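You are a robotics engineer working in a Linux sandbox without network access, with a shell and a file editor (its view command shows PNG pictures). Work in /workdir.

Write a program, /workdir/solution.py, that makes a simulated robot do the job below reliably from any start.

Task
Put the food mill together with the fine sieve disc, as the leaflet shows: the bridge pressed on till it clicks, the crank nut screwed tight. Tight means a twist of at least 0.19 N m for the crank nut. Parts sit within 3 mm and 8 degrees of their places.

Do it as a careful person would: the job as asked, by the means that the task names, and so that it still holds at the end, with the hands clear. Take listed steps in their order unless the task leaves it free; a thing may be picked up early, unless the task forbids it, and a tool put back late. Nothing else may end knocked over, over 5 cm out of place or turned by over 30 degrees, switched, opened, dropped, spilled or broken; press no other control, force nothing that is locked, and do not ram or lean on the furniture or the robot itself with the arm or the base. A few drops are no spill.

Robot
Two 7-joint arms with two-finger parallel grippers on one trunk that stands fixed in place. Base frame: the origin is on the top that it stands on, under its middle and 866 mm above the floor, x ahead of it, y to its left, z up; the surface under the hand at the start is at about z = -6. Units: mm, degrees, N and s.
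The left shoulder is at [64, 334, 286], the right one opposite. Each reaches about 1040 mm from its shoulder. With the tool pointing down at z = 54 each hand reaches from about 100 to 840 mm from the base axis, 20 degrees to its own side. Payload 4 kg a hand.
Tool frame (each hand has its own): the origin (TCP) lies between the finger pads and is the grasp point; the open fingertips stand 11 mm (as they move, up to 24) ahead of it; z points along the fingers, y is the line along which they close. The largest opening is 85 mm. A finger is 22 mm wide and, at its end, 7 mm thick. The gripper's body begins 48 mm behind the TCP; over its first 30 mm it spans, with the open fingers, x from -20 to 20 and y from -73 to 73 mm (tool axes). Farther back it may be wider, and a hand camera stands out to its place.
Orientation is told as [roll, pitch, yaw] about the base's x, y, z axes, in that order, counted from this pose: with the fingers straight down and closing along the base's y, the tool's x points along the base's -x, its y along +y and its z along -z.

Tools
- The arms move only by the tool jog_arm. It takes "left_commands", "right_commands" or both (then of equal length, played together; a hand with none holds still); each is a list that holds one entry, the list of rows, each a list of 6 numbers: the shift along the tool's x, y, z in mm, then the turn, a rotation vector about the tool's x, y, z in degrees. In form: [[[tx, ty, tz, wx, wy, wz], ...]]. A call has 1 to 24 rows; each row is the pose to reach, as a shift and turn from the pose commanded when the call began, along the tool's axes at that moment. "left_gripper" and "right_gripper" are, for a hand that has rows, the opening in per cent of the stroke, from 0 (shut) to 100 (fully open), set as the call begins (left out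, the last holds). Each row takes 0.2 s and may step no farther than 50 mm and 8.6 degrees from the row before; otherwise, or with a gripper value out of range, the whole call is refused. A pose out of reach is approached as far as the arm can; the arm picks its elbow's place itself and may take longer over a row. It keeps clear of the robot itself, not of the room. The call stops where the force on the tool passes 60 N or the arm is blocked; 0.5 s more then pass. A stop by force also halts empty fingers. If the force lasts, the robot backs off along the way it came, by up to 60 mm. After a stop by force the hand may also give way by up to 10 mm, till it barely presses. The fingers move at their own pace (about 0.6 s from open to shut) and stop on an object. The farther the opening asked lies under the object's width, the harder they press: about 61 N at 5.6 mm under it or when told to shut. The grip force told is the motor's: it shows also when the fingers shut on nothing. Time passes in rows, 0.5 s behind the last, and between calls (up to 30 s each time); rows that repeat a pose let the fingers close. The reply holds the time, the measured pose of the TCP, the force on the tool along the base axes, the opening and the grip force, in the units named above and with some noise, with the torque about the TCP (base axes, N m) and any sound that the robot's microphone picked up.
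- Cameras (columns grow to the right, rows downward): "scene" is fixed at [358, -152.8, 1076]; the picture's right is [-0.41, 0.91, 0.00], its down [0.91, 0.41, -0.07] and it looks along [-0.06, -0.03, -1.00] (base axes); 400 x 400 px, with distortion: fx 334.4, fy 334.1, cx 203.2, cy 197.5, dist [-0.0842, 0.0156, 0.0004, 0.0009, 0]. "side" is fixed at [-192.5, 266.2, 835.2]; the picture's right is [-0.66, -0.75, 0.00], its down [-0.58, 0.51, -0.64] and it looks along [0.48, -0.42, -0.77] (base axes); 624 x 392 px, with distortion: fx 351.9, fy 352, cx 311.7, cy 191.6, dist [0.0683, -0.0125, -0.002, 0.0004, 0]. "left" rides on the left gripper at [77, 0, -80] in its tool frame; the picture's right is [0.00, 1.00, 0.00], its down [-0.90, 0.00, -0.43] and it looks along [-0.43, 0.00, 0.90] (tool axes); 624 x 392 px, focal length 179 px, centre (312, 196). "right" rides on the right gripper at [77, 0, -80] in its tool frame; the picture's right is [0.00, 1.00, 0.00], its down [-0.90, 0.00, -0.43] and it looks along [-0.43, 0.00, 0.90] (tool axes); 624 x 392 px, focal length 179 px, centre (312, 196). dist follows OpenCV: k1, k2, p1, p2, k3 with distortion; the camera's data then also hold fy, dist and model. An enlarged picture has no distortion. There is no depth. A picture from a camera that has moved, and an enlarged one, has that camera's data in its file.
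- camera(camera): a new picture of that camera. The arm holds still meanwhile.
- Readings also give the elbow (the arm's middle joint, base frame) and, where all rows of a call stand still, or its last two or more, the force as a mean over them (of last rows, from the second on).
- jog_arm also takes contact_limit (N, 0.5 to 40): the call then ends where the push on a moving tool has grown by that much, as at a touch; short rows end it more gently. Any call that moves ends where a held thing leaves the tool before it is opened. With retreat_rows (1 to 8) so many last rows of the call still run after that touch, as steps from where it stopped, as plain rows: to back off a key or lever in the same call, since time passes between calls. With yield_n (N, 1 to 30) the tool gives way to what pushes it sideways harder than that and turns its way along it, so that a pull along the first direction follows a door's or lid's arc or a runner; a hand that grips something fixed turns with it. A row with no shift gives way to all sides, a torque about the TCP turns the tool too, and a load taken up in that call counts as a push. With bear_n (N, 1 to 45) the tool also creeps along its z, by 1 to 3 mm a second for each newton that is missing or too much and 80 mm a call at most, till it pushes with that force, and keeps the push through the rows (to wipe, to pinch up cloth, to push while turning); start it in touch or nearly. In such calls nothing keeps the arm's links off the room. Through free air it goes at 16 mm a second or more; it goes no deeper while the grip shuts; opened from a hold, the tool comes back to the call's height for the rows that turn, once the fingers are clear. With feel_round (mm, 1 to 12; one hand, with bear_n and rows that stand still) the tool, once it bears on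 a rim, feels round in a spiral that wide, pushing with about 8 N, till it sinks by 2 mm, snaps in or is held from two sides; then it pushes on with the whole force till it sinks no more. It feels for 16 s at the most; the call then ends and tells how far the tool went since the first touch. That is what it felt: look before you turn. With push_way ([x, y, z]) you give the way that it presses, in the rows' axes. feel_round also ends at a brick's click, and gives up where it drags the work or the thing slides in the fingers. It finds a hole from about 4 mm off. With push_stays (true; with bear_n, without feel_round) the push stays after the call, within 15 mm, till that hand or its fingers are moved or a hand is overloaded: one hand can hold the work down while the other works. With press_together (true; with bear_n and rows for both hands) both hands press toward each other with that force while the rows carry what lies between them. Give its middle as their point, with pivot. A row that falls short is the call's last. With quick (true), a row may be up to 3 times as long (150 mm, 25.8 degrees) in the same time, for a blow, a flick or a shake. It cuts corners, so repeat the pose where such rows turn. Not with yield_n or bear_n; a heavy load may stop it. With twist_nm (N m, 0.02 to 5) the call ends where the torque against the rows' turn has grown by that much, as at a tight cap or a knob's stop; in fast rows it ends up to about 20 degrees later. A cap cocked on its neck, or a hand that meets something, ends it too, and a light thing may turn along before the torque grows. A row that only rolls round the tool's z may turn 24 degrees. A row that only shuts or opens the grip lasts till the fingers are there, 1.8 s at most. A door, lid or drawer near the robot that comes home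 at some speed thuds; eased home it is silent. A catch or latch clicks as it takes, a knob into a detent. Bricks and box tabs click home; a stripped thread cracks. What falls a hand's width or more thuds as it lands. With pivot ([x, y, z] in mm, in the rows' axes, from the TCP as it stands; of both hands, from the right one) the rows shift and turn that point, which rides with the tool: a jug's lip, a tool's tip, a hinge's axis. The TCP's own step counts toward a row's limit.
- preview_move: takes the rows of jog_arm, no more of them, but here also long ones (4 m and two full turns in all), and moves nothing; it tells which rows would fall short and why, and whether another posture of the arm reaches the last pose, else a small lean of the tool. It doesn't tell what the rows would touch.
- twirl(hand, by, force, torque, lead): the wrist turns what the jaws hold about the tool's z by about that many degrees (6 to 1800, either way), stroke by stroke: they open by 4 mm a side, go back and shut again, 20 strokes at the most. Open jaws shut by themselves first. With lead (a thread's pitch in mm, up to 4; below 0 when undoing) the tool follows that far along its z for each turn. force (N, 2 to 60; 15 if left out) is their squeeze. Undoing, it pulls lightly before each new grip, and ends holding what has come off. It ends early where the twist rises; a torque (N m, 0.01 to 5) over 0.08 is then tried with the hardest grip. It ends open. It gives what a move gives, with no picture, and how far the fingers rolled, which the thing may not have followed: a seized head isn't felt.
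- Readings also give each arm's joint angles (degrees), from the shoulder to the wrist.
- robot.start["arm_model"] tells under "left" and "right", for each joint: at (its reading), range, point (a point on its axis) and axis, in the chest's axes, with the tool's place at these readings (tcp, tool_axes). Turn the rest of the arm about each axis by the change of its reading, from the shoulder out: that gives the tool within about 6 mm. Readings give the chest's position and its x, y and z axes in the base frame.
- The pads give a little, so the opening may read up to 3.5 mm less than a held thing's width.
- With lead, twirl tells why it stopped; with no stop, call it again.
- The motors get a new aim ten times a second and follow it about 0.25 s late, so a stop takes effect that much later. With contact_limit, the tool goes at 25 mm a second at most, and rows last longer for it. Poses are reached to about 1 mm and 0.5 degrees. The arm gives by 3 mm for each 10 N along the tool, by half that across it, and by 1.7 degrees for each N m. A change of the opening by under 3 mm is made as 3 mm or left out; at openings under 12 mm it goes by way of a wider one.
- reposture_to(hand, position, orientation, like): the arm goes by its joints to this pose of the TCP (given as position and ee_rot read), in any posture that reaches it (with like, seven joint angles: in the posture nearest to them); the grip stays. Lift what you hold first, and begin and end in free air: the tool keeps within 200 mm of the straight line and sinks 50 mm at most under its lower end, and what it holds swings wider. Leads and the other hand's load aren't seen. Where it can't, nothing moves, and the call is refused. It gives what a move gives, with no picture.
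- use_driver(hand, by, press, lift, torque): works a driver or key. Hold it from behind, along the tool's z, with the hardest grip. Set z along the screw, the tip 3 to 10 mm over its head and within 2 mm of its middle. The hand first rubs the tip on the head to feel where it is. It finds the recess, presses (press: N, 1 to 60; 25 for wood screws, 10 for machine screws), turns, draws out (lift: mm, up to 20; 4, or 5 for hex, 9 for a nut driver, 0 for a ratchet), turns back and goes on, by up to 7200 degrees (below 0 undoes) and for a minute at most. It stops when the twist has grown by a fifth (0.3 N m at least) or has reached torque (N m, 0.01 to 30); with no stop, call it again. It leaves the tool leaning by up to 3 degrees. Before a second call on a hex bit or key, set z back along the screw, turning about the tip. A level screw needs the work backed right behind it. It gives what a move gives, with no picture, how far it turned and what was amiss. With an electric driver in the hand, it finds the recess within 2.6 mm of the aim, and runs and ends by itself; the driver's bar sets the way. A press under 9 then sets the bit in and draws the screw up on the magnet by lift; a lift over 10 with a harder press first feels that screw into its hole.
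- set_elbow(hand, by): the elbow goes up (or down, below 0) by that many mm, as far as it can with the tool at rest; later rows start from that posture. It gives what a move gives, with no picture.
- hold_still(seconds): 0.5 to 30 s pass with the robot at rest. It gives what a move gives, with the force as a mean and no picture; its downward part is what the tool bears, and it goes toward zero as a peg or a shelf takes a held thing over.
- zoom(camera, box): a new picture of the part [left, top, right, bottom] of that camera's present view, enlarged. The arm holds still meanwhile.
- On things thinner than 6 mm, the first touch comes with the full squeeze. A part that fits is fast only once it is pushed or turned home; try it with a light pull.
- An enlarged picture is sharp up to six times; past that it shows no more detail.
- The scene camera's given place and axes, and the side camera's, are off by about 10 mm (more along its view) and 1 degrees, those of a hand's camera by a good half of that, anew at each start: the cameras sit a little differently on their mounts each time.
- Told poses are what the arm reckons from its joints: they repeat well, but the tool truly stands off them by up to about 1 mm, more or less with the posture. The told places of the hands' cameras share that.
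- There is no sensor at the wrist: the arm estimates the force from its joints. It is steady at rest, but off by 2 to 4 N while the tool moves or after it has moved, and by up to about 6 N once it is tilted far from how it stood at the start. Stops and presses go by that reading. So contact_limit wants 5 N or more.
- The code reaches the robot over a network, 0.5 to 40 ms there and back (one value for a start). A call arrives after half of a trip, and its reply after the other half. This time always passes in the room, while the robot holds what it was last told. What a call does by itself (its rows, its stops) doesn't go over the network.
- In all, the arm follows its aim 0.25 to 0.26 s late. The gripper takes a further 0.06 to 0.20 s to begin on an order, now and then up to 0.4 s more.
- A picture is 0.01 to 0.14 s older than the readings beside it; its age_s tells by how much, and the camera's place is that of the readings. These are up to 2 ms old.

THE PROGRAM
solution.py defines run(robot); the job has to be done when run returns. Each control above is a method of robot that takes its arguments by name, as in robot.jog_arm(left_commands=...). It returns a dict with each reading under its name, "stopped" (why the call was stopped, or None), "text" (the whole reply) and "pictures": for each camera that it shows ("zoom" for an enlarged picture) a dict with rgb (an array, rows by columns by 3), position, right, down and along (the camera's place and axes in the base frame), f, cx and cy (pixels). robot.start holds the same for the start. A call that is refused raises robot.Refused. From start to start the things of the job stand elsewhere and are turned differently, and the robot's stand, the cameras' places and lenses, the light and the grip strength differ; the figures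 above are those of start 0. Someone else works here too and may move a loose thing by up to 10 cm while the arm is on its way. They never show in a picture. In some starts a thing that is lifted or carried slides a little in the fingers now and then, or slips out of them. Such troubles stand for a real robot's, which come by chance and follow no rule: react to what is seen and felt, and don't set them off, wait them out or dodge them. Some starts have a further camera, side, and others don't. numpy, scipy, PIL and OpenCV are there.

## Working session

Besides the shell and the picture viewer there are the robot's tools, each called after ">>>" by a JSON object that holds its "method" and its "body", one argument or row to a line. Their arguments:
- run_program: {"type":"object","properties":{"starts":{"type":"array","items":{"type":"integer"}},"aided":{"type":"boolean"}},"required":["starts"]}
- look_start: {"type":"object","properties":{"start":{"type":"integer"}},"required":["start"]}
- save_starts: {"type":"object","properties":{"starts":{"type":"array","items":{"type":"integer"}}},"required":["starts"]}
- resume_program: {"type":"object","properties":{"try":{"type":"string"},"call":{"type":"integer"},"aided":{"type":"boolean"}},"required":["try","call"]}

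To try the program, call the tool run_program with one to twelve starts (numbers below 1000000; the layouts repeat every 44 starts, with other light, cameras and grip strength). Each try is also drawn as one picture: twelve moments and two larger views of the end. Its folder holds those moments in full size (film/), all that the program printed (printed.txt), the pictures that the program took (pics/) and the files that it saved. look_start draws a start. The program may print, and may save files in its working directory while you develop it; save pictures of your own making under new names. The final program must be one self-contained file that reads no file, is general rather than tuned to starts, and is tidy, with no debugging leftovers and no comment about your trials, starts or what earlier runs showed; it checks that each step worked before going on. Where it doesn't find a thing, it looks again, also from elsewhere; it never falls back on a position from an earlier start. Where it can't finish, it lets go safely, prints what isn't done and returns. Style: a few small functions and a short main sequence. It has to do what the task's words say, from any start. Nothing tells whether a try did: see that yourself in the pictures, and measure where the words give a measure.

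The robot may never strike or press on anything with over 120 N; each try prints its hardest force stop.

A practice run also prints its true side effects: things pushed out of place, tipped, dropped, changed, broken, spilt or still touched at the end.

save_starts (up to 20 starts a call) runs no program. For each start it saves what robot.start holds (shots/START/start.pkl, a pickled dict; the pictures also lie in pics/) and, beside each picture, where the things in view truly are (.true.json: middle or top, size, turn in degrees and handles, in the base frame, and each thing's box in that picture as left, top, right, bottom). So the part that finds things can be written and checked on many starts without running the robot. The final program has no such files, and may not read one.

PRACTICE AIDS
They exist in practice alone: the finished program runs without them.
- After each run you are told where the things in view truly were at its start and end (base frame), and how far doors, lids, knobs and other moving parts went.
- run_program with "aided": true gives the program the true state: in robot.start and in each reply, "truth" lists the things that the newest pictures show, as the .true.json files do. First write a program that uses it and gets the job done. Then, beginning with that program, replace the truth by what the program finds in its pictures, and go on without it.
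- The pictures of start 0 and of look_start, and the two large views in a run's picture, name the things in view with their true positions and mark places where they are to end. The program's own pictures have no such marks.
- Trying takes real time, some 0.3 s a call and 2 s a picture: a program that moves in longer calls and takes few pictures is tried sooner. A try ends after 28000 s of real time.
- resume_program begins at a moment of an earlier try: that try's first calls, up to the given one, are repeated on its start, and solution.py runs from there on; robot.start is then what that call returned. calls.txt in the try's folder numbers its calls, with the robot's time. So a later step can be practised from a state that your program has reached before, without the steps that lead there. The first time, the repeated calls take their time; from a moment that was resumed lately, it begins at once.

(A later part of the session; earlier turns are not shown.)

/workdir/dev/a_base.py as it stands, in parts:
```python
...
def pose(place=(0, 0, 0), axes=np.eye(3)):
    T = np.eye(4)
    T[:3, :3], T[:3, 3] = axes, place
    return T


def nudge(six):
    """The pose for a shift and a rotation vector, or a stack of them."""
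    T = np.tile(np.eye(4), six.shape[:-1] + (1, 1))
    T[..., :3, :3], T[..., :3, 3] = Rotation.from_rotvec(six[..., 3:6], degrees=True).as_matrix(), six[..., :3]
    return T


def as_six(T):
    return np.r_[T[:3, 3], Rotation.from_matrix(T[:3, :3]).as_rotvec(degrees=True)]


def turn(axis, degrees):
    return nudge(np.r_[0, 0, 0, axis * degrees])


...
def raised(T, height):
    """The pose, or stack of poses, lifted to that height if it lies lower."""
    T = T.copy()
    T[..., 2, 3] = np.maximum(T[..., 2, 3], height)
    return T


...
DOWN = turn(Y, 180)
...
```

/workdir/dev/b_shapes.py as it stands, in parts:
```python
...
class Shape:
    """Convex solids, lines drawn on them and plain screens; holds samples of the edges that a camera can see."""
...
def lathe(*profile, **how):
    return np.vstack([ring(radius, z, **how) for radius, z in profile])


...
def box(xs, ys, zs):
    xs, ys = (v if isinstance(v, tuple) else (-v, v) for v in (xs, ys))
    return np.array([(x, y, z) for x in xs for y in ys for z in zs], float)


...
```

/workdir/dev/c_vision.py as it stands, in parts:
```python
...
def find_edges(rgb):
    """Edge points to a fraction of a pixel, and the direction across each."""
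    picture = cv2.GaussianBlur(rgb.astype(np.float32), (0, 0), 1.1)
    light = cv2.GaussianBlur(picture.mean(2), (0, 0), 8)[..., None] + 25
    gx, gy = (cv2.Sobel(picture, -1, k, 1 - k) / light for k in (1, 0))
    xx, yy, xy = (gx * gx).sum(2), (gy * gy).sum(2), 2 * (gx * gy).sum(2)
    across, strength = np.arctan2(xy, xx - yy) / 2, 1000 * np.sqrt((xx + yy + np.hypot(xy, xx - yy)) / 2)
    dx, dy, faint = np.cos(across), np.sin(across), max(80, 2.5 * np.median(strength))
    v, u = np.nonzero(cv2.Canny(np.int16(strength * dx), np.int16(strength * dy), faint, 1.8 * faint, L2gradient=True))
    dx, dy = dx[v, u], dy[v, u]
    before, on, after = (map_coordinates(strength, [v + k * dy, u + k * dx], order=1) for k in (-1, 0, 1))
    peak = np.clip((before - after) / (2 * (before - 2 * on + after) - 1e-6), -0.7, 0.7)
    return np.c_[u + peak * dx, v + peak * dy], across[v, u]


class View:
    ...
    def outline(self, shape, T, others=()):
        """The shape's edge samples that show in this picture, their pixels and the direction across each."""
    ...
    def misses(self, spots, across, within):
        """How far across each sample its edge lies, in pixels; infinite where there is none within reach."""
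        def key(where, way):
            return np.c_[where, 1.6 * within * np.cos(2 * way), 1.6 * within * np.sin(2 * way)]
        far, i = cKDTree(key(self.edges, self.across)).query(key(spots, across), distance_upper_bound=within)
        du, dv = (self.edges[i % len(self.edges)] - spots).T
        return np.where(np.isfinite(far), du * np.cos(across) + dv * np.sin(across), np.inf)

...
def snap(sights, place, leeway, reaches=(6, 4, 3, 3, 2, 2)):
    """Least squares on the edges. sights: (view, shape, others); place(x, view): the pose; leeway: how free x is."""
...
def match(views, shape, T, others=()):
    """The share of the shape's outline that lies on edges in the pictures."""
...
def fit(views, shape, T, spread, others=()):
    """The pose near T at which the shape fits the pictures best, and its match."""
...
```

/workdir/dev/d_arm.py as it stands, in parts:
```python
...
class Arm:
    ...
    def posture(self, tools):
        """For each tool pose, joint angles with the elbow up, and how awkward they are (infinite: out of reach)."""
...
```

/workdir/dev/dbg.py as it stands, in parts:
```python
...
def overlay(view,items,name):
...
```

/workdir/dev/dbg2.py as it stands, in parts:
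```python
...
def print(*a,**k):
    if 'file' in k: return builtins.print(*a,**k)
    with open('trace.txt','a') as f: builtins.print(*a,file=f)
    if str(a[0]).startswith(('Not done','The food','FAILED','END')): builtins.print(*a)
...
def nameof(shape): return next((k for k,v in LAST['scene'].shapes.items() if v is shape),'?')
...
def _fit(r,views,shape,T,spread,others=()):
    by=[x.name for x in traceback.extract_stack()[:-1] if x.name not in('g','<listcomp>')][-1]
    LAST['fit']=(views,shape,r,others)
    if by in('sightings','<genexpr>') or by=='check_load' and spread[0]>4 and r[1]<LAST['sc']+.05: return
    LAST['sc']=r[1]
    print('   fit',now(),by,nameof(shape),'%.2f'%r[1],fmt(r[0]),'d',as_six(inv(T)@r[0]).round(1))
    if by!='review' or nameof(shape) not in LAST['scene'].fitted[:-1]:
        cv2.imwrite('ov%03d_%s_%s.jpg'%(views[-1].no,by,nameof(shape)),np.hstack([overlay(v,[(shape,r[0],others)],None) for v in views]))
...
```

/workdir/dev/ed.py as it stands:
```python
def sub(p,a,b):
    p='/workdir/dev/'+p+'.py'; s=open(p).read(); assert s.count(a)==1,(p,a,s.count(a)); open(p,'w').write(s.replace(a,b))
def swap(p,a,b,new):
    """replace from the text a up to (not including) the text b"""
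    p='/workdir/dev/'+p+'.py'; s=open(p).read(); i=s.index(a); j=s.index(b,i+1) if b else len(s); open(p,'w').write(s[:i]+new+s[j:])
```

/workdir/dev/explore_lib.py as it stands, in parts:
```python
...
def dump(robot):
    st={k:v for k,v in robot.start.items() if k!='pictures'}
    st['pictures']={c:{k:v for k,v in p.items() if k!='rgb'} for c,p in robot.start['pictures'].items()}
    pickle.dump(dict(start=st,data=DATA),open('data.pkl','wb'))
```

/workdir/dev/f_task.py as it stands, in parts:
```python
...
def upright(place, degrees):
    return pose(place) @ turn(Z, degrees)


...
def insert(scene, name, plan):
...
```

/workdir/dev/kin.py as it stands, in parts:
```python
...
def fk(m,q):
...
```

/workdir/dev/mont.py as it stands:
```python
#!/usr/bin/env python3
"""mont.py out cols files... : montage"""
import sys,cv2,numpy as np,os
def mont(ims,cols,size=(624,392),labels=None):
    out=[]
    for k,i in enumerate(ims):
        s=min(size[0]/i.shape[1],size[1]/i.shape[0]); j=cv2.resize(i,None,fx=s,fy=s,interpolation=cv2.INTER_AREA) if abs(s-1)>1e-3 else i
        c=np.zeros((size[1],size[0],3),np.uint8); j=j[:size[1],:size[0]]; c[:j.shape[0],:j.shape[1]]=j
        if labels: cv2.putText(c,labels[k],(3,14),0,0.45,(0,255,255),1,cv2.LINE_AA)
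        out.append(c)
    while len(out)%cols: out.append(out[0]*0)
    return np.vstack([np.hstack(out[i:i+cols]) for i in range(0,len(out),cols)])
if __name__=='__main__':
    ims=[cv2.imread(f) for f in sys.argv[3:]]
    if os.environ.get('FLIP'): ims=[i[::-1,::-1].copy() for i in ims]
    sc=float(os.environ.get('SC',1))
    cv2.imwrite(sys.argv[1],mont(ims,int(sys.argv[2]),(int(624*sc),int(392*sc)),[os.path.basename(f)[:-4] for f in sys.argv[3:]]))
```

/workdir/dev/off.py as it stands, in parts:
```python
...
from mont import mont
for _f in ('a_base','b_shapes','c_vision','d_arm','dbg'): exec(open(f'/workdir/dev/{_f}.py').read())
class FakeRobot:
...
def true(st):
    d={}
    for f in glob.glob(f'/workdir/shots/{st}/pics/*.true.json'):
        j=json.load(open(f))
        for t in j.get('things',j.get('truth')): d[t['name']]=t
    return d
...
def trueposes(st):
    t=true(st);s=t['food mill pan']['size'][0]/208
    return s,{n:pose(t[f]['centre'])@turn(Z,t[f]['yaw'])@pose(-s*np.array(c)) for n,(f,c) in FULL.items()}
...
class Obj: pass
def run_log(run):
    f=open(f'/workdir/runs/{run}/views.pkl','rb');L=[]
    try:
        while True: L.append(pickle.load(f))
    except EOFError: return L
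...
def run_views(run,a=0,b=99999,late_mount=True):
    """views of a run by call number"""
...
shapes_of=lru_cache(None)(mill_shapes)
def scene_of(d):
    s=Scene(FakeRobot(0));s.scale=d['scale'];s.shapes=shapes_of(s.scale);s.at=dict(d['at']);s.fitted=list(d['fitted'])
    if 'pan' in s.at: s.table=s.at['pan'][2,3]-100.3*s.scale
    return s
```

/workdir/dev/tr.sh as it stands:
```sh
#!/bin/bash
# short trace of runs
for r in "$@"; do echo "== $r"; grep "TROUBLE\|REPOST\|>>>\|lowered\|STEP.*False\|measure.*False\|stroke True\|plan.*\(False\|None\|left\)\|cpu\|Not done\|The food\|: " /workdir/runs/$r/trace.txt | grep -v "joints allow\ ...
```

View /workdir/runs/027_start44/film.png

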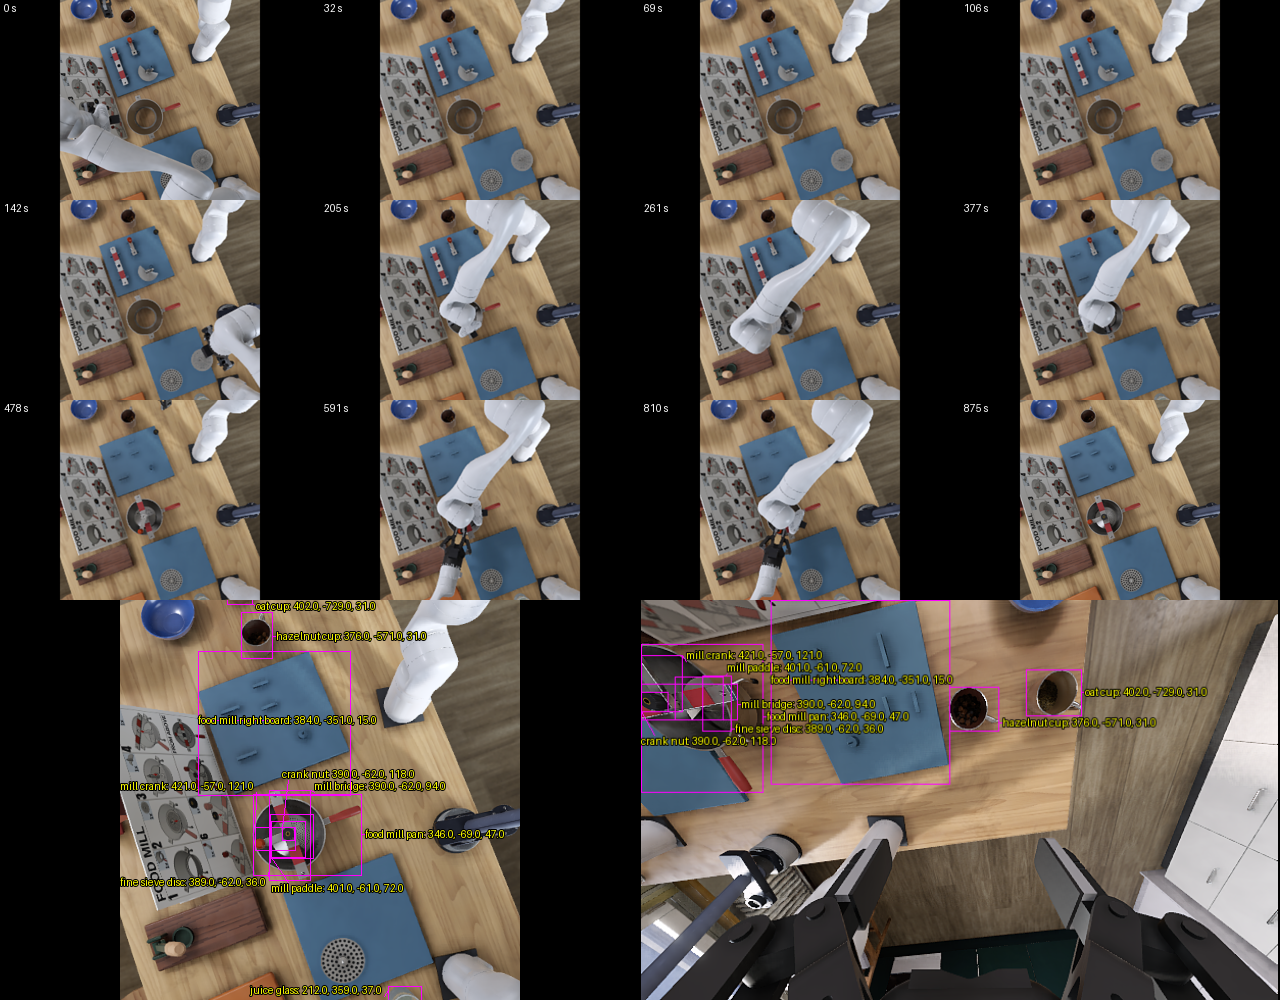

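```bash
cd /workdir; grep "stroke\|grip_nut\|caged" runs/027_start44/trace.txt | tail -14 | cut -c1-260 | head -4; W=260 bash dev/tr.sh 027_start57 | head -32; cat dev/kin.py; SC=0.7 python3 dev/mont.py tmp/m.png 3 runs/027_start51/ov084* runs/027_start48/ov134* runs/027_start44/film/{08,09,10,11}*
```

```text
[  724 #388] stroke False 0 105:-0.013 75:-0.008 45:-0.006 15:-0.014 -15:-0.008 -45:-0.000 -75:-0.016 -105:-0.003 -135:-0.017  [389.7 -62.5 138.4] [-0.2 -0.4 -0.6]
[  736 #393] grip_nut 26.7 [390.6 -62.2 138.4] [-1.6 -0.1  0.7] 132.7
[  750 #405] stroke False 12 105:-0.014 75:-0.008 45:0.005 15:-0.006 -15:-0.007 -45:-0.006 -75:-0.001 -105:0.168 -111:0.212 -117:0.183 -123:0.055 -135:0.142  [389.6 -62.4 137.8] [-0.5  0.1 -0.2]
[  762 #410] grip_nut 24.8 [390.3 -62.8 138.8] [-0.1  0.6 -0.6] 133.0
== 027_start57
[  151 #79] plan disc True ('left', array([-1.3, -4.7, 31. ]), 'lean 15/15', '[380.2 157.6  26.1] up[0. 0.] h-46.9')
[  169 #87] TROUBLE the fingers missed it ['run', 'run', 'attempt', 'put_on', 'pick', 'shut_on']
put in the fine sieve disc: the fingers missed it
[  184 #97] measure disc False [np.int64(249), np.int64(217)]
[  199 #106] plan disc True ('left', array([-3.5, -3.5, 31. ]), 'lean 15/15', '[380.2 157.6  26.1] up[0. 0.] h-1.9')
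[  242 #129] lowered 0.2 off [ 0.3 -0.2  0.2 -0.1  0.4 -0.4] F [-2.2 -0.3 -0.4]
[  281 #145] plan paddle True ('left', array([ 0. , -0. , 56.1]), 'lean 21/0', '[380.  157.5  42.5] up[0. 0.] h-22.0')
[  313 #166] lowered -0.0 off [-0.5  0.5 -0.  -0.3 -0.2 -0. ] F [-2.7  1.8  1. ]
[  351 #182] plan bridge True ('left', array([-0. ,  0. , 18.7]), 'lean 1/0', '[380.1 157.4  98.1] up[0. 0.] h-92.0')
[  388 #205] lowered 2.3 off [ 0.3  0.2  2.2 -0.9  0.2 -0.3] F [-0.8  2.5  2.8]
   >>> [  414 #222] jog_arm 15 heard: snap
[  442 #230] plan crank True ('left', array([ 0. , -0. , 24.4]), 'lean 1/0', '[379.3 157.8 108.1] up[0. 0.] h69.6')
[  479 #251] lowered 0.0 off [-0.1 -0.6  0.   0.1 -0.3 -0.2] F [ 0.5  1.1 -0.1]
[  504 #267] measure nut False [-0.15, -0.02]
[  526 #275] measure nut False [-0.33, -0.12]
[  544 #281] measure nut False [0.73, -0.09]
[  561 #288] measure nut False [-0.21, -0.13]
[  629 #329] measure nut False [-0.07, -0.2]
[  646 #335] measure nut False [0.79, 0.23]
[  662 #341] measure nut False [-0.32, -0.01]
[  679 #347] measure nut False [-0.93, -0.83]
[  679 #347] TROUBLE the crank nut is nowhere to be seen ['_run_code', '<module>', 'run', 'run', 'attempt', 'put_on', 'find']
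put on the crank nut: the crank nut is nowhere to be seen
[  698 #354] measure nut False [-0.16, -0.06]
[  715 #360] measure nut False [0.81, 0.22]
[  731 #366] measure nut False [-0.18, -1.4]
[  747 #372] measure nut False [-0.5, -0.29]
[  812 #413] measure nut False [-0.45, 0.19]
[  830 #419] measure nut False [-0.41, 0.15]
[  846 #425] measure nut False [0.67, 0.06]
[  864 #431] measure nut False [-0.02, -0.56]
import pickle,numpy as np
from scipy.spatial.transform import Rotation as Rot
np.set_printoptions(precision=2,suppress=True,linewidth=160)
def fk(m,q):
    R=np.eye(3);t=np.zeros(3);pts=[];axs=[]
    for p,a,q0,qi in zip(m['point'],m['axis'],m['at'],q):
        p=np.array(p);a=np.array(a)
        pts.append(R@p+t);axs.append(R@a)
        Q=Rot.from_rotvec(a*(qi-q0),degrees=True).as_matrix()
        t=t+R@(p-Q@p);R=R@Q
    off=np.array([0,0,286.])
    return R@np.array(m['tcp'])+t+off,R@np.array(m['tool_axes']).T,np.array(pts)+off,np.array(axs)
if __name__=='__main__':
    for s in range(0,44,3):
        st=pickle.load(open(f'shots/{s}/start.pkl','rb'))
        print(s,np.round(st['left_joint angles']),np.round(st['right_joint angles']),st['left_ee_rot'],st['pictures']['scene']['position'],st['pictures']['side']['position'])
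    for h in ('left','right'):
        p,R,pts,ax=fk(st['arm_model'][h],np.zeros(7)); print(h,p,'\n',R,'\n',np.c_[pts,ax])
```

View /workdir/tmp/m.png

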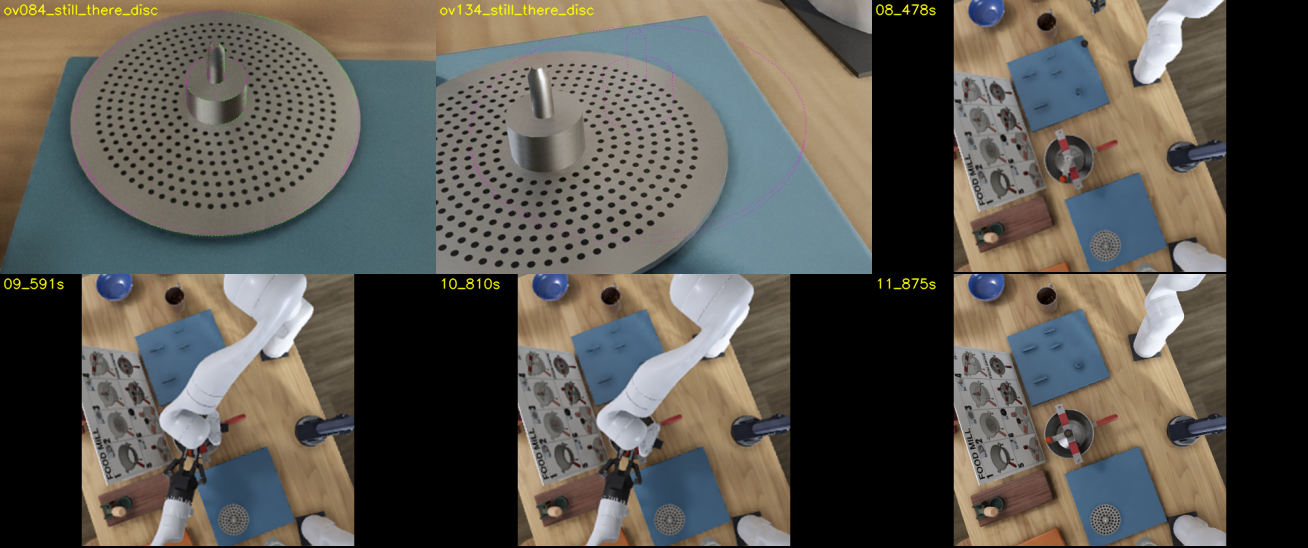

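```bash
cd /workdir; cat > tmp/c1.py <<'E'
exec(open('/workdir/dev/off.py').read())
from kin import fk
def seg(p,a,b):
    t=np.clip((p-a)@(b-a)/((b-a)@(b-a)),0,1); return norm(p-a-t[:,None]*(b-a),axis=1).min()
R={}
for st in range(44):
    t=true(st);s,P=trueposes(st);rb=FakeRobot(st);A=Arm(rb,'left');pan=P['pan']
    lev=[(np.array(t[n]['pivot']),np.array(t[n]['handles'][0])) for n in ('citrus press lever','nutcracker lever') if n in t]
    for h in (60,68,75,82,90,100,110):
        o=[]
        for lean in (65,60,55):
            knob=upright(pan[:3,3]+42*s*Z,h)@pose(64*s*X);hold=knob@turn(Y,lean)@DOWN@turn(Z,180)@pose(-12*Z)
            Ts=np.array([hold,hold@pose(-50*Z),raised(hold@pose(-50*Z),210)]);q,c=A.posture(Ts)
            cl=[]
            for T,qq in zip(Ts,q):
                pts=fk(rb.start['arm_model']['left'],qq)[2];w=T[:3,3]-309.5*T[:3,2]
                p=np.r_[np.linspace(T[:3,3]-80*T[:3,2],w,10),np.linspace(w,pts[3],10)];cl.append(min([seg(p,*l) for l in lev]+[999]))
            o.append((c.max(),min(cl),q[0][5],q[0][3]))
        R[st,h]=o
for h in (60,68,75,82,90,100,110):
    a=np.array([R[st,h] for st in range(44)])
    print(h,'cost max',a[:,:,0].max(0),'n inf',np.isinf(a[:,:,0]).sum(0),'med',np.median(a[:,:,0],0),'clear min',a[:,:,1].min(0).round(),'j6',a[:,:,2].max(0).round(),'j4',a[:,:,3].max(0).round())
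E
python3 tmp/c1.py; W=260 bash dev/tr.sh 027_start57 | tail -n +33 | grep -v "^turn\|^put" | head -30
```

```text
60 cost max [0.3  0.09 0.01] n inf [0 0 0] med [0. 0. 0.] clear min [60. 61. 60.] j6 [94. 90. 86.] j4 [120. 122. 123.]
68 cost max [0.02 0.   0.  ] n inf [0 0 0] med [0. 0. 0.] clear min [99. 99. 99.] j6 [88. 84. 80.] j4 [127. 129. 130.]
75 cost max [0. 0. 0.] n inf [0 0 0] med [0. 0. 0.] clear min [107. 113. 123.] j6 [83. 79. 76.] j4 [134. 135. 136.]
82 cost max [1.06 2.02  inf] n inf [0 0 1] med [0. 0. 0.] clear min [131. 132. 138.] j6 [79. 75. 97.] j4 [140. 142. 143.]
90 cost max [inf inf inf] n inf [1 1 1] med [0. 0. 0.] clear min [172. 170. 172.] j6 [99. 96. 94.] j4 [148. 149. 150.]
100 cost max [inf inf inf] n inf [16 15 13] med [0.09 0.3  0.49] clear min [219. 229. 228.] j6 [113. 106. 100.] j4 [158. 160. 160.]
110 cost max [inf inf inf] n inf [39 39 39] med [inf inf inf] clear min [202. 240. 259.] j6 [121. 112. 101.] j4 [172. 174. 175.]
[  864 #431] TROUBLE the crank nut is nowhere to be seen ['_run_code', '<module>', 'run', 'run', 'attempt', 'put_on', 'find']
   >>> [  878 #433] jog_arm  right hand out of reach, approached as far as the arm can: row 3 (row 3: joint 1 at its end (1 is at the shoulder); short by 22.0 mm and 1.0 degrees)
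   REPOSTURE right from [ 27.59 557.5   25.1    1.53  -1.35   0.   -80.3 ] to [ 38.56 632.12  24.     0.     0.     0.   -83.56] joints [ 175.6  -55.    91.3   60.8   58.5  103.3 -113. ] want (array([[ 38.56,  50.5 ,  -0.  ,  27.42,  -0.  , 102.08, -83.56]]), 
    r 879.5 [554.1 -71.8 311.1] [-2.0, -0.4, 127.3] w 85.2 0.0 F [-0.3 -1.2  0.7] right hand out of reach, approached as far as the arm can: row 3 (row 3: joint 1 at its end (1 is at the shoulder); short by 22.0 mm and 1.0 degrees)
[  895 #440] measure nut False [-0.32, -0.65]
[  914 #447] measure nut False [-1.2, -1.13]
[  932 #453] measure nut False [0.66, 0.05]
[  948 #459] measure nut False [-0.16, -0.81]
[ 1019 #500] measure nut False [-0.07, -0.14]
[ 1036 #506] measure nut False [-0.47, -0.68]
[ 1053 #513] plan nut True ('left', array([ 0. , -0. , 26.2]), 'lean 2/0', '[379.7 157.7 124.8] up[0. 0.] h-2.0')
[ 1098 #537] lowered 0.1 off [ 0.4  0.1  0.1  0.2 -0.2  0.1] F [ 0.3  2.6 -0.5]
[ 1317 #668] stroke True 30 105:0.013 75:0.010 45:0.001 15:0.008 -15:0.009 -45:0.016 -75:0.015 -105:0.019 -134:0.367 -127 [380.  157.8 146.2] [-0.8 -0.6 -0.3]
[ 1342 #691] stroke True 132 129:0.136 123:0.150 117:0.154 111:0.167 105:0.184 99:0.186 93:0.187 87:0.209 81:0.209 76:0.222 69:0.213 63:0.238 57:0.238 51:0.263 45:0.273 39:0.274 33:0.308 41 [380.3 158.3 147.3] [-0.8  0.3  0.6]
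[ 1362 #712] stroke True 228 129:0.128 124:0.138 118:0.154 112:0.154 106:0.166 100:0.188 94:0.197 88:0.224 82:0.217 76:0.187 70:0.232 64:0.223 58:0.219 52:0.216 46:0.253 40:0.315 47 [379.3 158.3 147.3] [-2.2  1.5 -0.2]
   >>> [ 1398 #730] jog_arm  right hand out of reach, approached as far as the arm can: row 3 (row 3: the arm would meet the other arm; short by 13.0 mm and 1.0 degrees)
   REPOSTURE right from [ 47.53 491.99 -52.4    7.78  -0.62   0.    28.36] to [ 56.86 585.09 -76.     0.     0.     0.    32.81] joints [ 58.4  24.8  21.   90.6 -16.2  61.5  43.5] want (array([[56.86, 41.89, -0.  , 62.8 ,  0.  , 75.31, 32.81]]), array([0.51]))
    r 1399.0 [392.2  32.9 233.6] [-1.3, 7.7, -104.2] w 39.2 0.1 F [  5.1 -37.7  -3.1] right hand out of reach, approached as far as the arm can: row 3 (row 3: the arm would meet the other arm; short by 13.0 mm and 1.0 degrees)
   >>> [ 1402 #734] jog_arm  right hand out of reach, approached as far as the arm can: row 1 (row 1: the arm would meet the other arm; short by 32.0 mm and 4.0 degrees)
   REPOSTURE right from [ 47.57 492.08 -52.     8.07  -0.7    0.    28.32] to [ 56.86 585.09 -76.     0.     0.     0.    32.81] joints [ 58.3  24.6  20.9  90.8 -16.3  61.3  43.6] want (array([[56.86, 41.89, -0.  , 62.8 ,  0.  , 75.31, 32.81]]), array([0.51]))
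    r 1402.3 [392.   33.2 234. ] [-1.3, 8.0, -104.2] w 39.2 0.0 F [  5.4 -37.1  -2.9] right hand out of reach, approached as far as the arm can: row 1 (row 1: the arm would meet the other arm; short by 32.0 mm and 4.0 degrees)
   >>> [ 1405 #738] jog_arm  right hand out of reach, approached as far as the arm can: row 1 (row 1: the arm would meet the other arm; short by 31.0 mm and 4.0 degrees)
   REPOSTURE right from [ 47.59 492.58 -52.2    8.08  -0.68   0.    28.4 ] to [ 56.86 585.09 -76.     0.     0.     0.    32.81] joints [ 58.3  24.7  20.8  90.7 -16.4  61.2  43.7] want (array([[56.86, 41.89, -0.  , 62.8 ,  0.  , 75.31, 32.81]]), array([0.51]))
    r 1405.9 [392.2  33.7 233.8] [-1.3, 8.0, -104.1] w 39.2 0.2 F [  5.8 -38.3  -2.6] right hand out of reach, approached as far as the arm can: row 1 (row 1: the arm would meet the other arm; short by 31.0 mm and 4.0 degrees)
   >>> [ 1408 #742] jog_arm  right hand out of reach, approached as far as the arm can: row 1 (row 1: the arm would meet the other arm; short by 31.0 mm and 4.0 degrees)
   REPOSTURE right from [ 47.62 492.09 -52.2    8.08  -0.68   0.    28.37] to [ 56.86 585.09 -76.     0.     0.     0.    32.81] joints [ 58.2  24.6  20.7  90.8 -16.4  61.2  43.7] want (array([[56.86, 41.89, -0.  , 62.8 ,  0.  , 75.31, 32.81]]), array([0.51]))
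    r 1409.2 [391.7  33.5 233.8] [-1.3, 8.0, -104.1] w 39.6 0.5 F [  6.2 -37.7  -1.9] right hand out of reach, approached as far as the arm can: row 1 (row 1: the arm would meet the other arm; short by 31.0 mm and 4.0 degrees)
   >>> [ 1412 #746] jog_arm  right hand out of reach, approached as far as the arm can: row 1 (row 1: the arm would meet the other arm; short by 32.0 mm and 4.0 degrees)
   REPOSTURE right from [ 47.59 491.94 -52.1    8.08  -0.68   0.    28.4 ] to [ 56.86 585.09 -76.     0.     0.     0.    32.81] joints [ 58.2  24.6  20.7  90.8 -16.3  61.3  43.7] want (array([[56.86, 41.89, -0.  , 62.8 ,  0.  , 75.31, 32.81]]), array([0.51]))
    r 1412.6 [391.8  33.2 233.9] [-1.3, 8.0, -104.1] w 39.2 0.1 F [  5.4 -37.1  -1.2] right hand out of reach, approached as far as the arm can: row 1 (row 1: the arm would meet the other arm; short by 32.0 mm and 4.0 degrees)
```

```bash
cd /workdir; grep "measure nut 0\|sightings nut" runs/027_start57/trace.txt | awk '$8>0.3 || /sight/' | cut -c1-150 | head -14; grep "crank" runs/027_start48/trace.txt | grep "fit\|sight\|picked" | head -24 | cut -c1-150; python3 - <<'E'
import cv2,glob,numpy as np
fs=[glob.glob('/workdir/runs/'+g)[0] for g in ('027_start57/ov281*','027_start57/ov513*','027_start48/ov344*')]
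cv2.imwrite('/workdir/tmp/m.png',cv2.resize(np.vstack([cv2.imread(f) for f in fs]),None,fx=.7,fy=.7,interpolation=cv2.INTER_AREA))
E
```

```text
[  494 #261] sightings nut 10 45 [[550, 60, 3], [285, -326, 3], [238, -126, 3], [259, -18, 3]]
   fit [  504 #267] measure nut 0.50 [551.5  58.8  -3.4] up[ 0.99  0.06 -0.09] h-114.3 d [ 3.4  1.1 -0.   0.1 -0.2 -1. ]
   fit [  526 #275] measure nut 0.30 [ 283.1 -323.5    3.3] up[-0.05 -0.92 -0.38] h-4.3 d [ 0.  -0.1  0.   0.1 -0.  -1.2]
   fit [  544 #281] measure nut 0.73 [ 242.  -129.6   10.1] up[ 1.  -0.1] h1.3 d [ 0.   0.   0.   0.1 -0.1  3. ]
   fit [  561 #288] measure nut 0.02 [264.1 -43.1   1.5] up[0.07 0.91 0.42] h3.1 d [ 3.4 -1.1 -3.   4.1 -5.1 -1.6]
[  616 #323] sightings nut 10 180 [[550, 64, 3], [237, -125, 3], [287, -326, 3], [289, -290, 3]]
   fit [  629 #329] measure nut 0.33 [553.1  79.4   4.5] up[-0.22 -0.97  0.13] h-14.0 d [-0.4 -1.5  0.  -0.   0.1 -6. ]
   fit [  646 #335] measure nut 0.67 [ 242.  -129.7   10.1] up[ 1.6 -0.1] h-1.5 d [-0.   0.1  0.   0.6  0.  -1.4]
   fit [  662 #341] measure nut 0.26 [ 283.1 -324.3    0.9] up[ 0.06 -0.91 -0.41] h-7.4 d [-2.7 -2.2  1.5  3.8  2.6  2.4]
   fit [  679 #347] measure nut 0.21 [ 296.2 -289.2   20. ] up[ 0.69  0.65 -0.32] h-61.3 d [ 0.8 -0.2 -0.8 -1.1  5.5 -4.1]
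[  679 #347] sightings nut 10 45 [[550, 64, 3], [237, -125, 3], [287, -326, 3], [289, -290, 3]]
   fit [  698 #354] measure nut 0.33 [539.8  69.6  14.9] up[ 1.    0.03 -0.07] h-99.1 d [-0.3 -0.2  0.  -0.   0.1 -3.2]
   fit [  715 #360] measure nut 0.71 [ 242.3 -129.9   10.1] up[0.9 1. ] h-0.6 d [ 0.  -0.1  0.  -0.5 -0.   0.3]
   fit [  731 #366] measure nut 0.20 [ 269.2 -316.6   21.1] up[ 0.94 -0.31 -0.17] h-133.7 d [-1.4 -0.1 -1.4  4.3  5.9  3.4]
[  516 #272] sightings crank 10 45 [[270, -109, 16], [220, 242, 29], [201, 219, 8], [241, 107, 16]]
   fit [  539 #279] measure crank 0.83 [ 270.6 -108.5   18.2] up[-0.5 -0.6] h-92.1 d [ 0.  0. -0. -0. -0. -0.]
   fit [  549 #284] still_there crank 0.91 [ 270.2 -108.8   17.8] up[-0.4 -0.5] h-92.1 d [ 0.2 -0.4 -0.4 -0.1 -0.1  0.1]
   fit [  572 #298] measure crank 0.77 [ 269.5 -112.9   17.7] up[-0.2 -0.4] h-84.0 d [-0.  -0.   0.  -0.1  0.  -0. ]
   fit [  579 #302] still_there crank 0.94 [ 269.7 -112.6   17.9] up[-0.2 -0.4] h-84.1 d [-0.3  0.3  0.1 -0.1  0.  -0. ]
   fit [  602 #316] measure crank 0.84 [ 271.4 -115.8   17.7] up[-0.  -0.6] h-84.2 d [ 0.  0. -0. -0. -0. -0.]
   fit [  610 #320] still_there crank 0.91 [ 271.  -115.7   17.5] up[ 0.  -0.5] h-84.2 d [-0.1 -0.5 -0.2 -0.1 -0.1  0.1]
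   fit [  619 #325] check_load crank 0.79 [ 271.2 -114.6   46.9] up[ 0.1 -0.6] h-84.6 d [-0.7 -0.  -0.1 -0.  -0.  -0.4]
[  619 #325] picked crank 23.8 of 23.7 slid [-0.7 -0.  -0.1 -0.  -0.  -0.4]
   fit [  635 #335] measure crank 0.13 [ 278.7 -114.8   18.6] up[10.3 -3.6] h-90.5 d [-0.1 -0.6  0.1 -3.5  0.1  0.2]
[  638 #338] sightings crank 1 180 [[409, -131, 37]]
   fit [  650 #344] measure crank 0.52 [ 415.5 -135.2   23.1] up[ 0.11  0.99 -0.03] h173.5 d [-0.2 -4.8  0.9 -6.7  0.2  0.2]
[  702 #378] sightings crank 10 180 [[387, -138, 26], [413, -135, 26], [354, 244, 30], [345, -100, 101]]
   fit [  742 #384] measure crank 0.21 [ 392.2 -129.9   10.4] up[-0.11  0.96 -0.26] h159.2 d [-0.3  1.  -1.3  1.  -2.4 -1.8]
   fit [  751 #390] measure crank 0.49 [ 416.8 -134.2   20.5] up[ 0.09  1.   -0.01] h174.9 d [ 0.   0.2  0.  -0.2  0.  -0.3]
   fit [  760 #396] measure crank 0.19 [360.4 245.4  31. ] up[-0.77 -0.63 -0.05] h-167.7 d [ 0.   3.9  1.   1.4  0.3 -3.2]
   fit [  772 #403] measure crank 0.23 [ 345.9 -110.1   86.9] up[ 0.13  0.96 -0.23] h-67.8 d [ 2.2 -2.3 -0.5 -2.9  2.3 -2.9]
   fit [  781 #409] measure crank 0.10 [ 284.9 -111.3    4.2] up[ 5.9 -5. ] h-98.3 d [ 1.2  0.4 -2.7  3.  -0.7  0.7]
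[  784 #412] sightings crank 1 180 [[414, -131, 27], [389, -133, 21]]
   fit [  795 #418] measure crank 0.52 [ 415.9 -134.8   19.4] up[0.1  0.99 0.05] h173.9 d [-0.2  0.2  0.  -0.6 -0.2 -0.6]
   fit [  804 #424] measure crank 0.33 [ 375.  -144.9   14.5] up[ 0.06  0.9  -0.44] h109.5 d [ 3.5 -1.8  0.2 -0.7  0.   5.4]
[  857 #459] sightings crank 10 180 [[309, 258, 78], [316, 288, 89], [227, 138, 39], [415, -135, 21]]
   fit [  901 #467] measure crank 0.49 [315.8 259.8  89.6] up[ 0.92 -0.12 -0.37] h-159.8 d [-2.3  2.9  1.1  0.2  1.8 -0.7]
   fit [  909 #473] measure crank 0.34 [318.6 284.9  96. ] up[ 0.97 -0.09 -0.23] h-123.7 d [-0.7  0.5 -0.1  0.1  0.6 -6.1]
```

View /workdir/tmp/m.png

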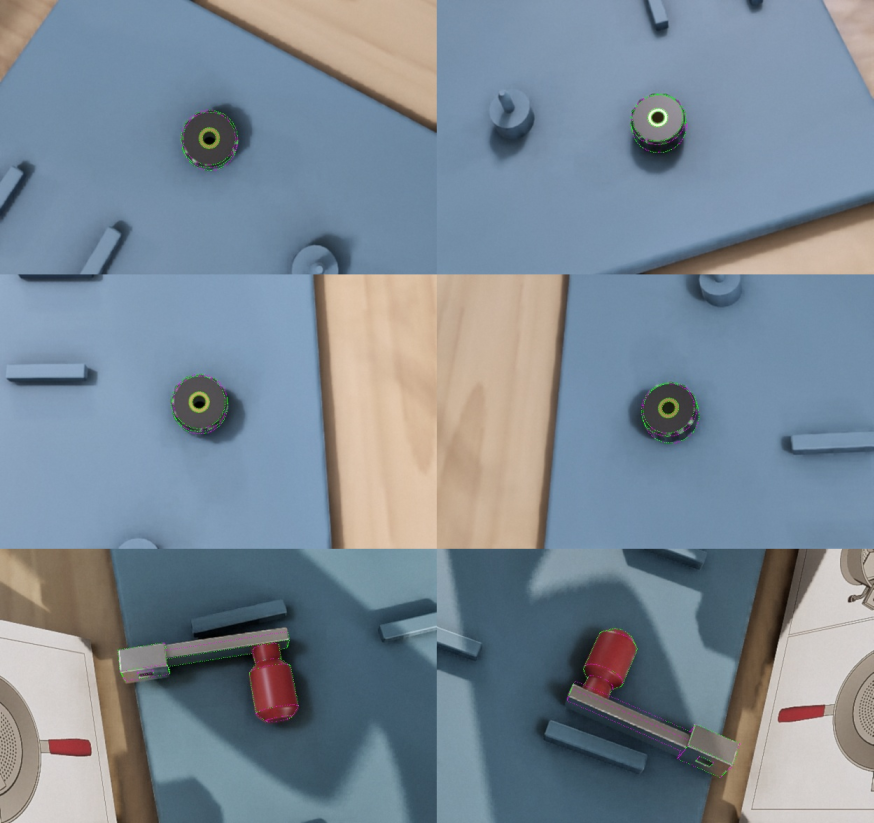

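```bash
cd /workdir; cat > tmp/e1.py <<'E'
exec(open('/workdir/dev/off.py').read())
V=run_views('027_start48',340,344);vs=list(V.values())[-2:];sc=scene_of(vs[0].d);sh=sc.shapes['crank']
T=pose((415.5,-135.2,23.1),np.array([[-.994,.113,0],[0,-.03,-1.],[.11,.99,-.03]]).T*[1,-1,1]);T[:3,:3]=Rotation.from_matrix(T[:3,:3]).as_matrix()
T,s=fit(vs,sh,T,[3,3,3,5,5,5]);print(s,T[:3,3],T[:3,2])
ims=[]
for v in vs:
    im=overlay(v,[(sh,T,())],None); e=v.rgb[...,::-1]//2; u,w=np.round(v.edges).astype(int).clip(0,v.last).T; e[w,u]=255
    ims+=[cv2.resize(i[90:340,150:520],None,fx=1.7,fy=1.7) for i in (im,e[::-1,::-1])]
cv2.imwrite('tmp/m.png',mont(ims,2,(629,425)))
for run,n in (('027_start51',84),('027_start48',344),('027_start44',86),('027_start57',281),('027_start57',83)):
  for v in run_views(run,n,n+1).values():
    picture = cv2.GaussianBlur(v.rgb.astype(np.float32), (0, 0), 1.1)
    light = cv2.GaussianBlur(picture.mean(2), (0, 0), 8)[..., None] + 25
    gx, gy = (cv2.Sobel(picture, -1, k, 1 - k) / light for k in (1, 0))
    xx, yy, xy = (gx * gx).sum(2), (gy * gy).sum(2), 2 * (gx * gy).sum(2)
    st=1000 * np.sqrt((xx + yy + np.hypot(xy, xx - yy)) / 2); print(run,n,np.percentile(st,[10,20,30,50]))
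E
python3 tmp/e1.py
```

```text
0.4596426926513104 [ 415.49 -134.97   23.71] [ 0.11  0.99 -0.03]
027_start51 84 [33.76 45.4  57.08 86.05]
027_start48 344 [19.59 27.77 36.7  64.93]
027_start44 86 [28.09 38.9  49.76 76.9 ]
027_start57 281 [10.77 13.84 16.79 23.46]
027_start57 83 [14.04 19.69 25.91 47.33]
```

View /workdir/tmp/m.png

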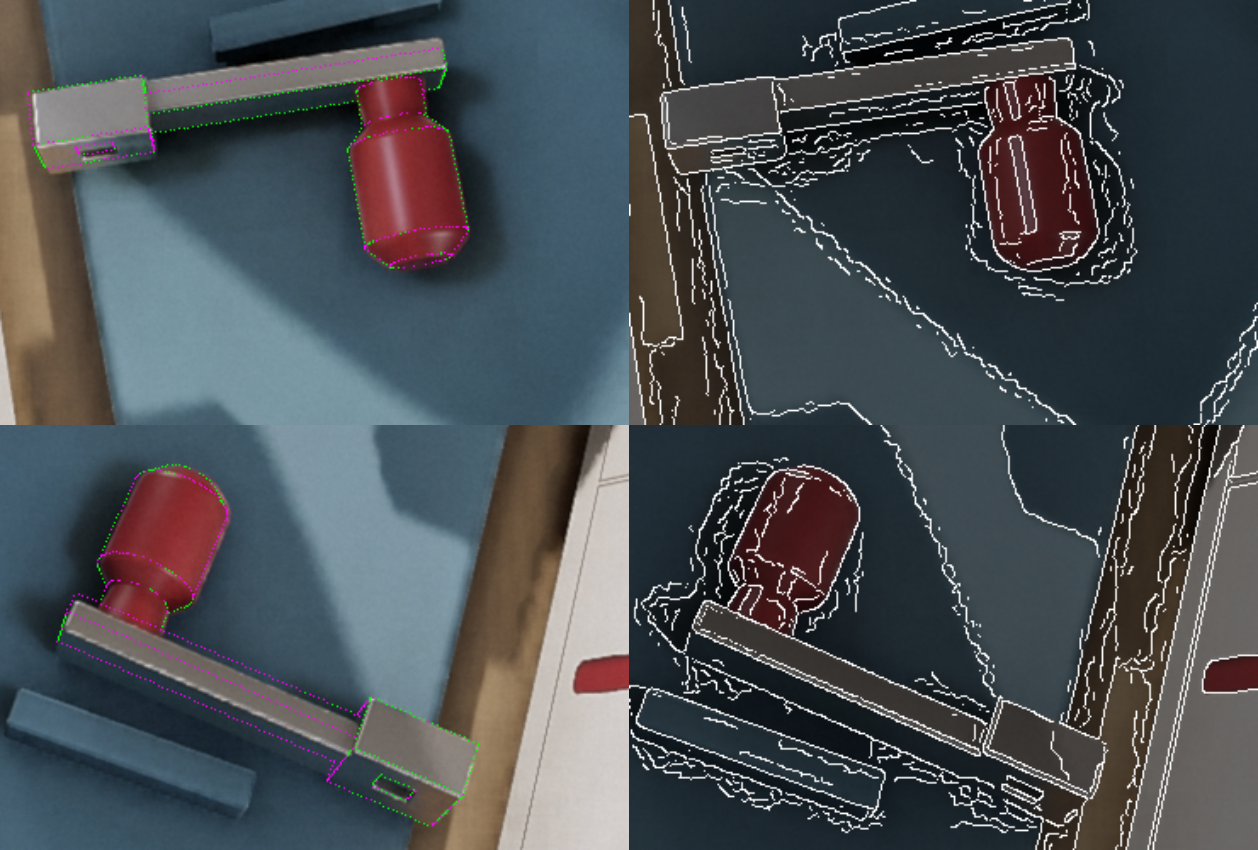

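```bash
cd /workdir; python3 - <<'E'
import sys; sys.path.insert(0,'dev')
from ed import *
sub('c_vision','max(80, 2.5 * np.median(strength))','np.clip(4 * np.percentile(strength, 10), 80, 130)')
sub('dbg2',"    LAST['sc']=r[1]\n","    LAST['sc']=r[1]\n    with open('fits.pkl','ab') as f: pickle.dump(dict(nos=[v.no for v in views],by=by,name=nameof(shape),T0=T,T=r[0],score=r[1],spread=spread),f)\n")
E
cat > tmp/e2.py <<'E'
exec(open('/workdir/dev/off.py').read())
G=[]
T=pose((415.5,-135.2,23.1),np.array([[-.994,.113,0],[0,-.03,-1.],[.11,.99,-.03]]).T*[1,-1,1]);T[:3,:3]=Rotation.from_matrix(T[:3,:3]).as_matrix()
for n in (344,390,418):
    vs=list(run_views('027_start48',n-6,n).values())[-2:];s=vs[0].d['scale'];G.append([vs,s,fit(vs,shapes_of(s)['crank'],T,[4,4,4,5,5,5])[0]])
for run,ns in (('027_start48',(279,284,298,302)),('027_start57',(230,)),('027_start44',(211,))):
  L=run_log(run)
  for n in ns:
    V=list(run_views(run,n-6,n).values());vs=V[-2:] if 'measure' in V[-1].d['by'] else V[-1:]
    T0=next(d for d in L if d['no']>n)['at']['crank'];G.append([vs,vs[0].d['scale'],T0])
P=dict(w=12,h=12,y=9,a0=3,a1=9,xe=76,kx=64,nr=7,z0=16.5,r1=11,z1=20.7,z2=41.3,r3=6.6,z3=45.8,sq=3.85)
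def mk(p,s):
    g=Obj();g.__dict__.update(p)
    return Shape(solids=[box(g.w,g.w,(0,g.h)),box((11,g.xe),g.y,(g.a0,g.a1)),lathe((g.nr,g.a1),(g.nr,g.z0+1.5),x=g.kx),lathe((g.nr,g.z0),(g.r1,g.z1),(g.r1,g.z2),(g.r3,g.z3),x=g.kx)],
      lines=[(box(g.sq,g.sq,[z])[[0,1,3,2,0]],f) for z,f in ((g.h,Z),(0,-Z))],scale=s)
def ev(p,keep=False):
    S={s:mk(p,s) for s in {g[1] for g in G}};o=[];m=[]
    for g in G:
        vs,s,T=g;T2=T@nudge(snap([(v,S[s],()) for v in vs],lambda x,_:T@nudge(x),np.ones(6),(5,4,3,3) if keep else (4,3)))
        if keep: g[2]=T2;m.append(match(vs,S[s],T2))
        o.append(np.mean([np.mean(1/(1+(v.misses(*v.outline(S[s],T2)[1:],5)/1.2)**2)) for v in vs]))
    if keep: print(np.array(m),{k:round(v,2) for k,v in p.items()},flush=True)
    return np.average(o,weights=[2]*3+[1]*(len(o)-3))
for step in (.5,.4,.25,.15):
    ev(P,True);b=ev(P)
    for k in P:
        for d in (step,-step):
            e=ev({**P,k:P[k]+d})
            if e>b: b=e;P[k]+=d;break
ev(P,True)
print([as_six(g[2])[:3].round(1) for g in G])
E
time python3 tmp/e2.py
```

```text
Traceback (most recent call last):
  File "/workdir/tmp/e2.py", line 10, in <module>
    T0=next(d for d in L if d['no']>n)['at']['crank'];G.append([vs,vs[0].d['scale'],T0])
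       ~~~~~~~~~~~~~~~~~~~~~~~~~~~~~~~~~~~~~^^^^^^^^^
KeyError: 'crank'

real	0m1.975s
user	0m2.073s
sys	0m0.103s
```

```bash
cd /workdir; n=$(grep "measure crank True" runs/027_start44/trace.txt | head -1 | sed 's/.*#\([0-9]*\).*/\1/'); sed -i "s/(211,)/($n,)/" tmp/e2.py; time python3 tmp/e2.py
```

```text
[0.42 0.34 0.41 0.69 0.91 0.53 0.85 0.81 0.16] {'w': 12, 'h': 12, 'y': 9, 'a0': 3, 'a1': 9, 'xe': 76, 'kx': 64, 'nr': 7, 'z0': 16.5, 'r1': 11, 'z1': 20.7, 'z2': 41.3, 'r3': 6.6, 'z3': 45.8, 'sq': 3.85}
[0.46 0.35 0.48 0.73 0.89 0.56 0.87 0.83 0.17] {'w': 12, 'h': 12, 'y': 9, 'a0': 3, 'a1': 9, 'xe': 76, 'kx': 64, 'nr': 6.5, 'z0': 16.0, 'r1': 11, 'z1': 20.2, 'z2': 41.3, 'r3': 6.6, 'z3': 45.8, 'sq': 3.85}
[0.46 0.34 0.5  0.74 0.93 0.59 0.92 0.87 0.18] {'w': 12, 'h': 12, 'y': 8.6, 'a0': 2.6, 'a1': 9, 'xe': 76, 'kx': 63.6, 'nr': 6.5, 'z0': 16.0, 'r1': 11, 'z1': 20.6, 'z2': 41.3, 'r3': 6.6, 'z3': 45.8, 'sq': 3.85}
[0.44 0.34 0.51 0.7  0.94 0.61 0.92 0.85 0.19] {'w': 12, 'h': 12, 'y': 8.85, 'a0': 2.85, 'a1': 9, 'xe': 76, 'kx': 63.6, 'nr': 6.5, 'z0': 16.0, 'r1': 11, 'z1': 20.6, 'z2': 41.3, 'r3': 6.6, 'z3': 45.8, 'sq': 3.85}
[0.45 0.34 0.51 0.71 0.94 0.61 0.91 0.85 0.18] {'w': 12, 'h': 12, 'y': 8.85, 'a0': 2.85, 'a1': 8.85, 'xe': 76, 'kx': 63.6, 'nr': 6.35, 'z0': 16.15, 'r1': 11, 'z1': 20.6, 'z2': 41.3, 'r3': 6.6, 'z3': 45.8, 'sq': 3.85}
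[array([ 415.8, -134.8,   23.1]), array([ 412.6, -132.2,   23.7]), array([ 420.4, -134. ,   19.1]), array([ 269.9, -108.1,   17.7]), array([ 270.6, -108.4,   15.8]), array([ 269.9, -112.1,   16. ]), array([ 270. , -112.1,   16.1]), array([ 319.6, -139.5,   18.2]), array([ 385.8, -384.4,   15.3])]
real	0m34.944s
user	0m35.075s
sys	0m0.084s
```

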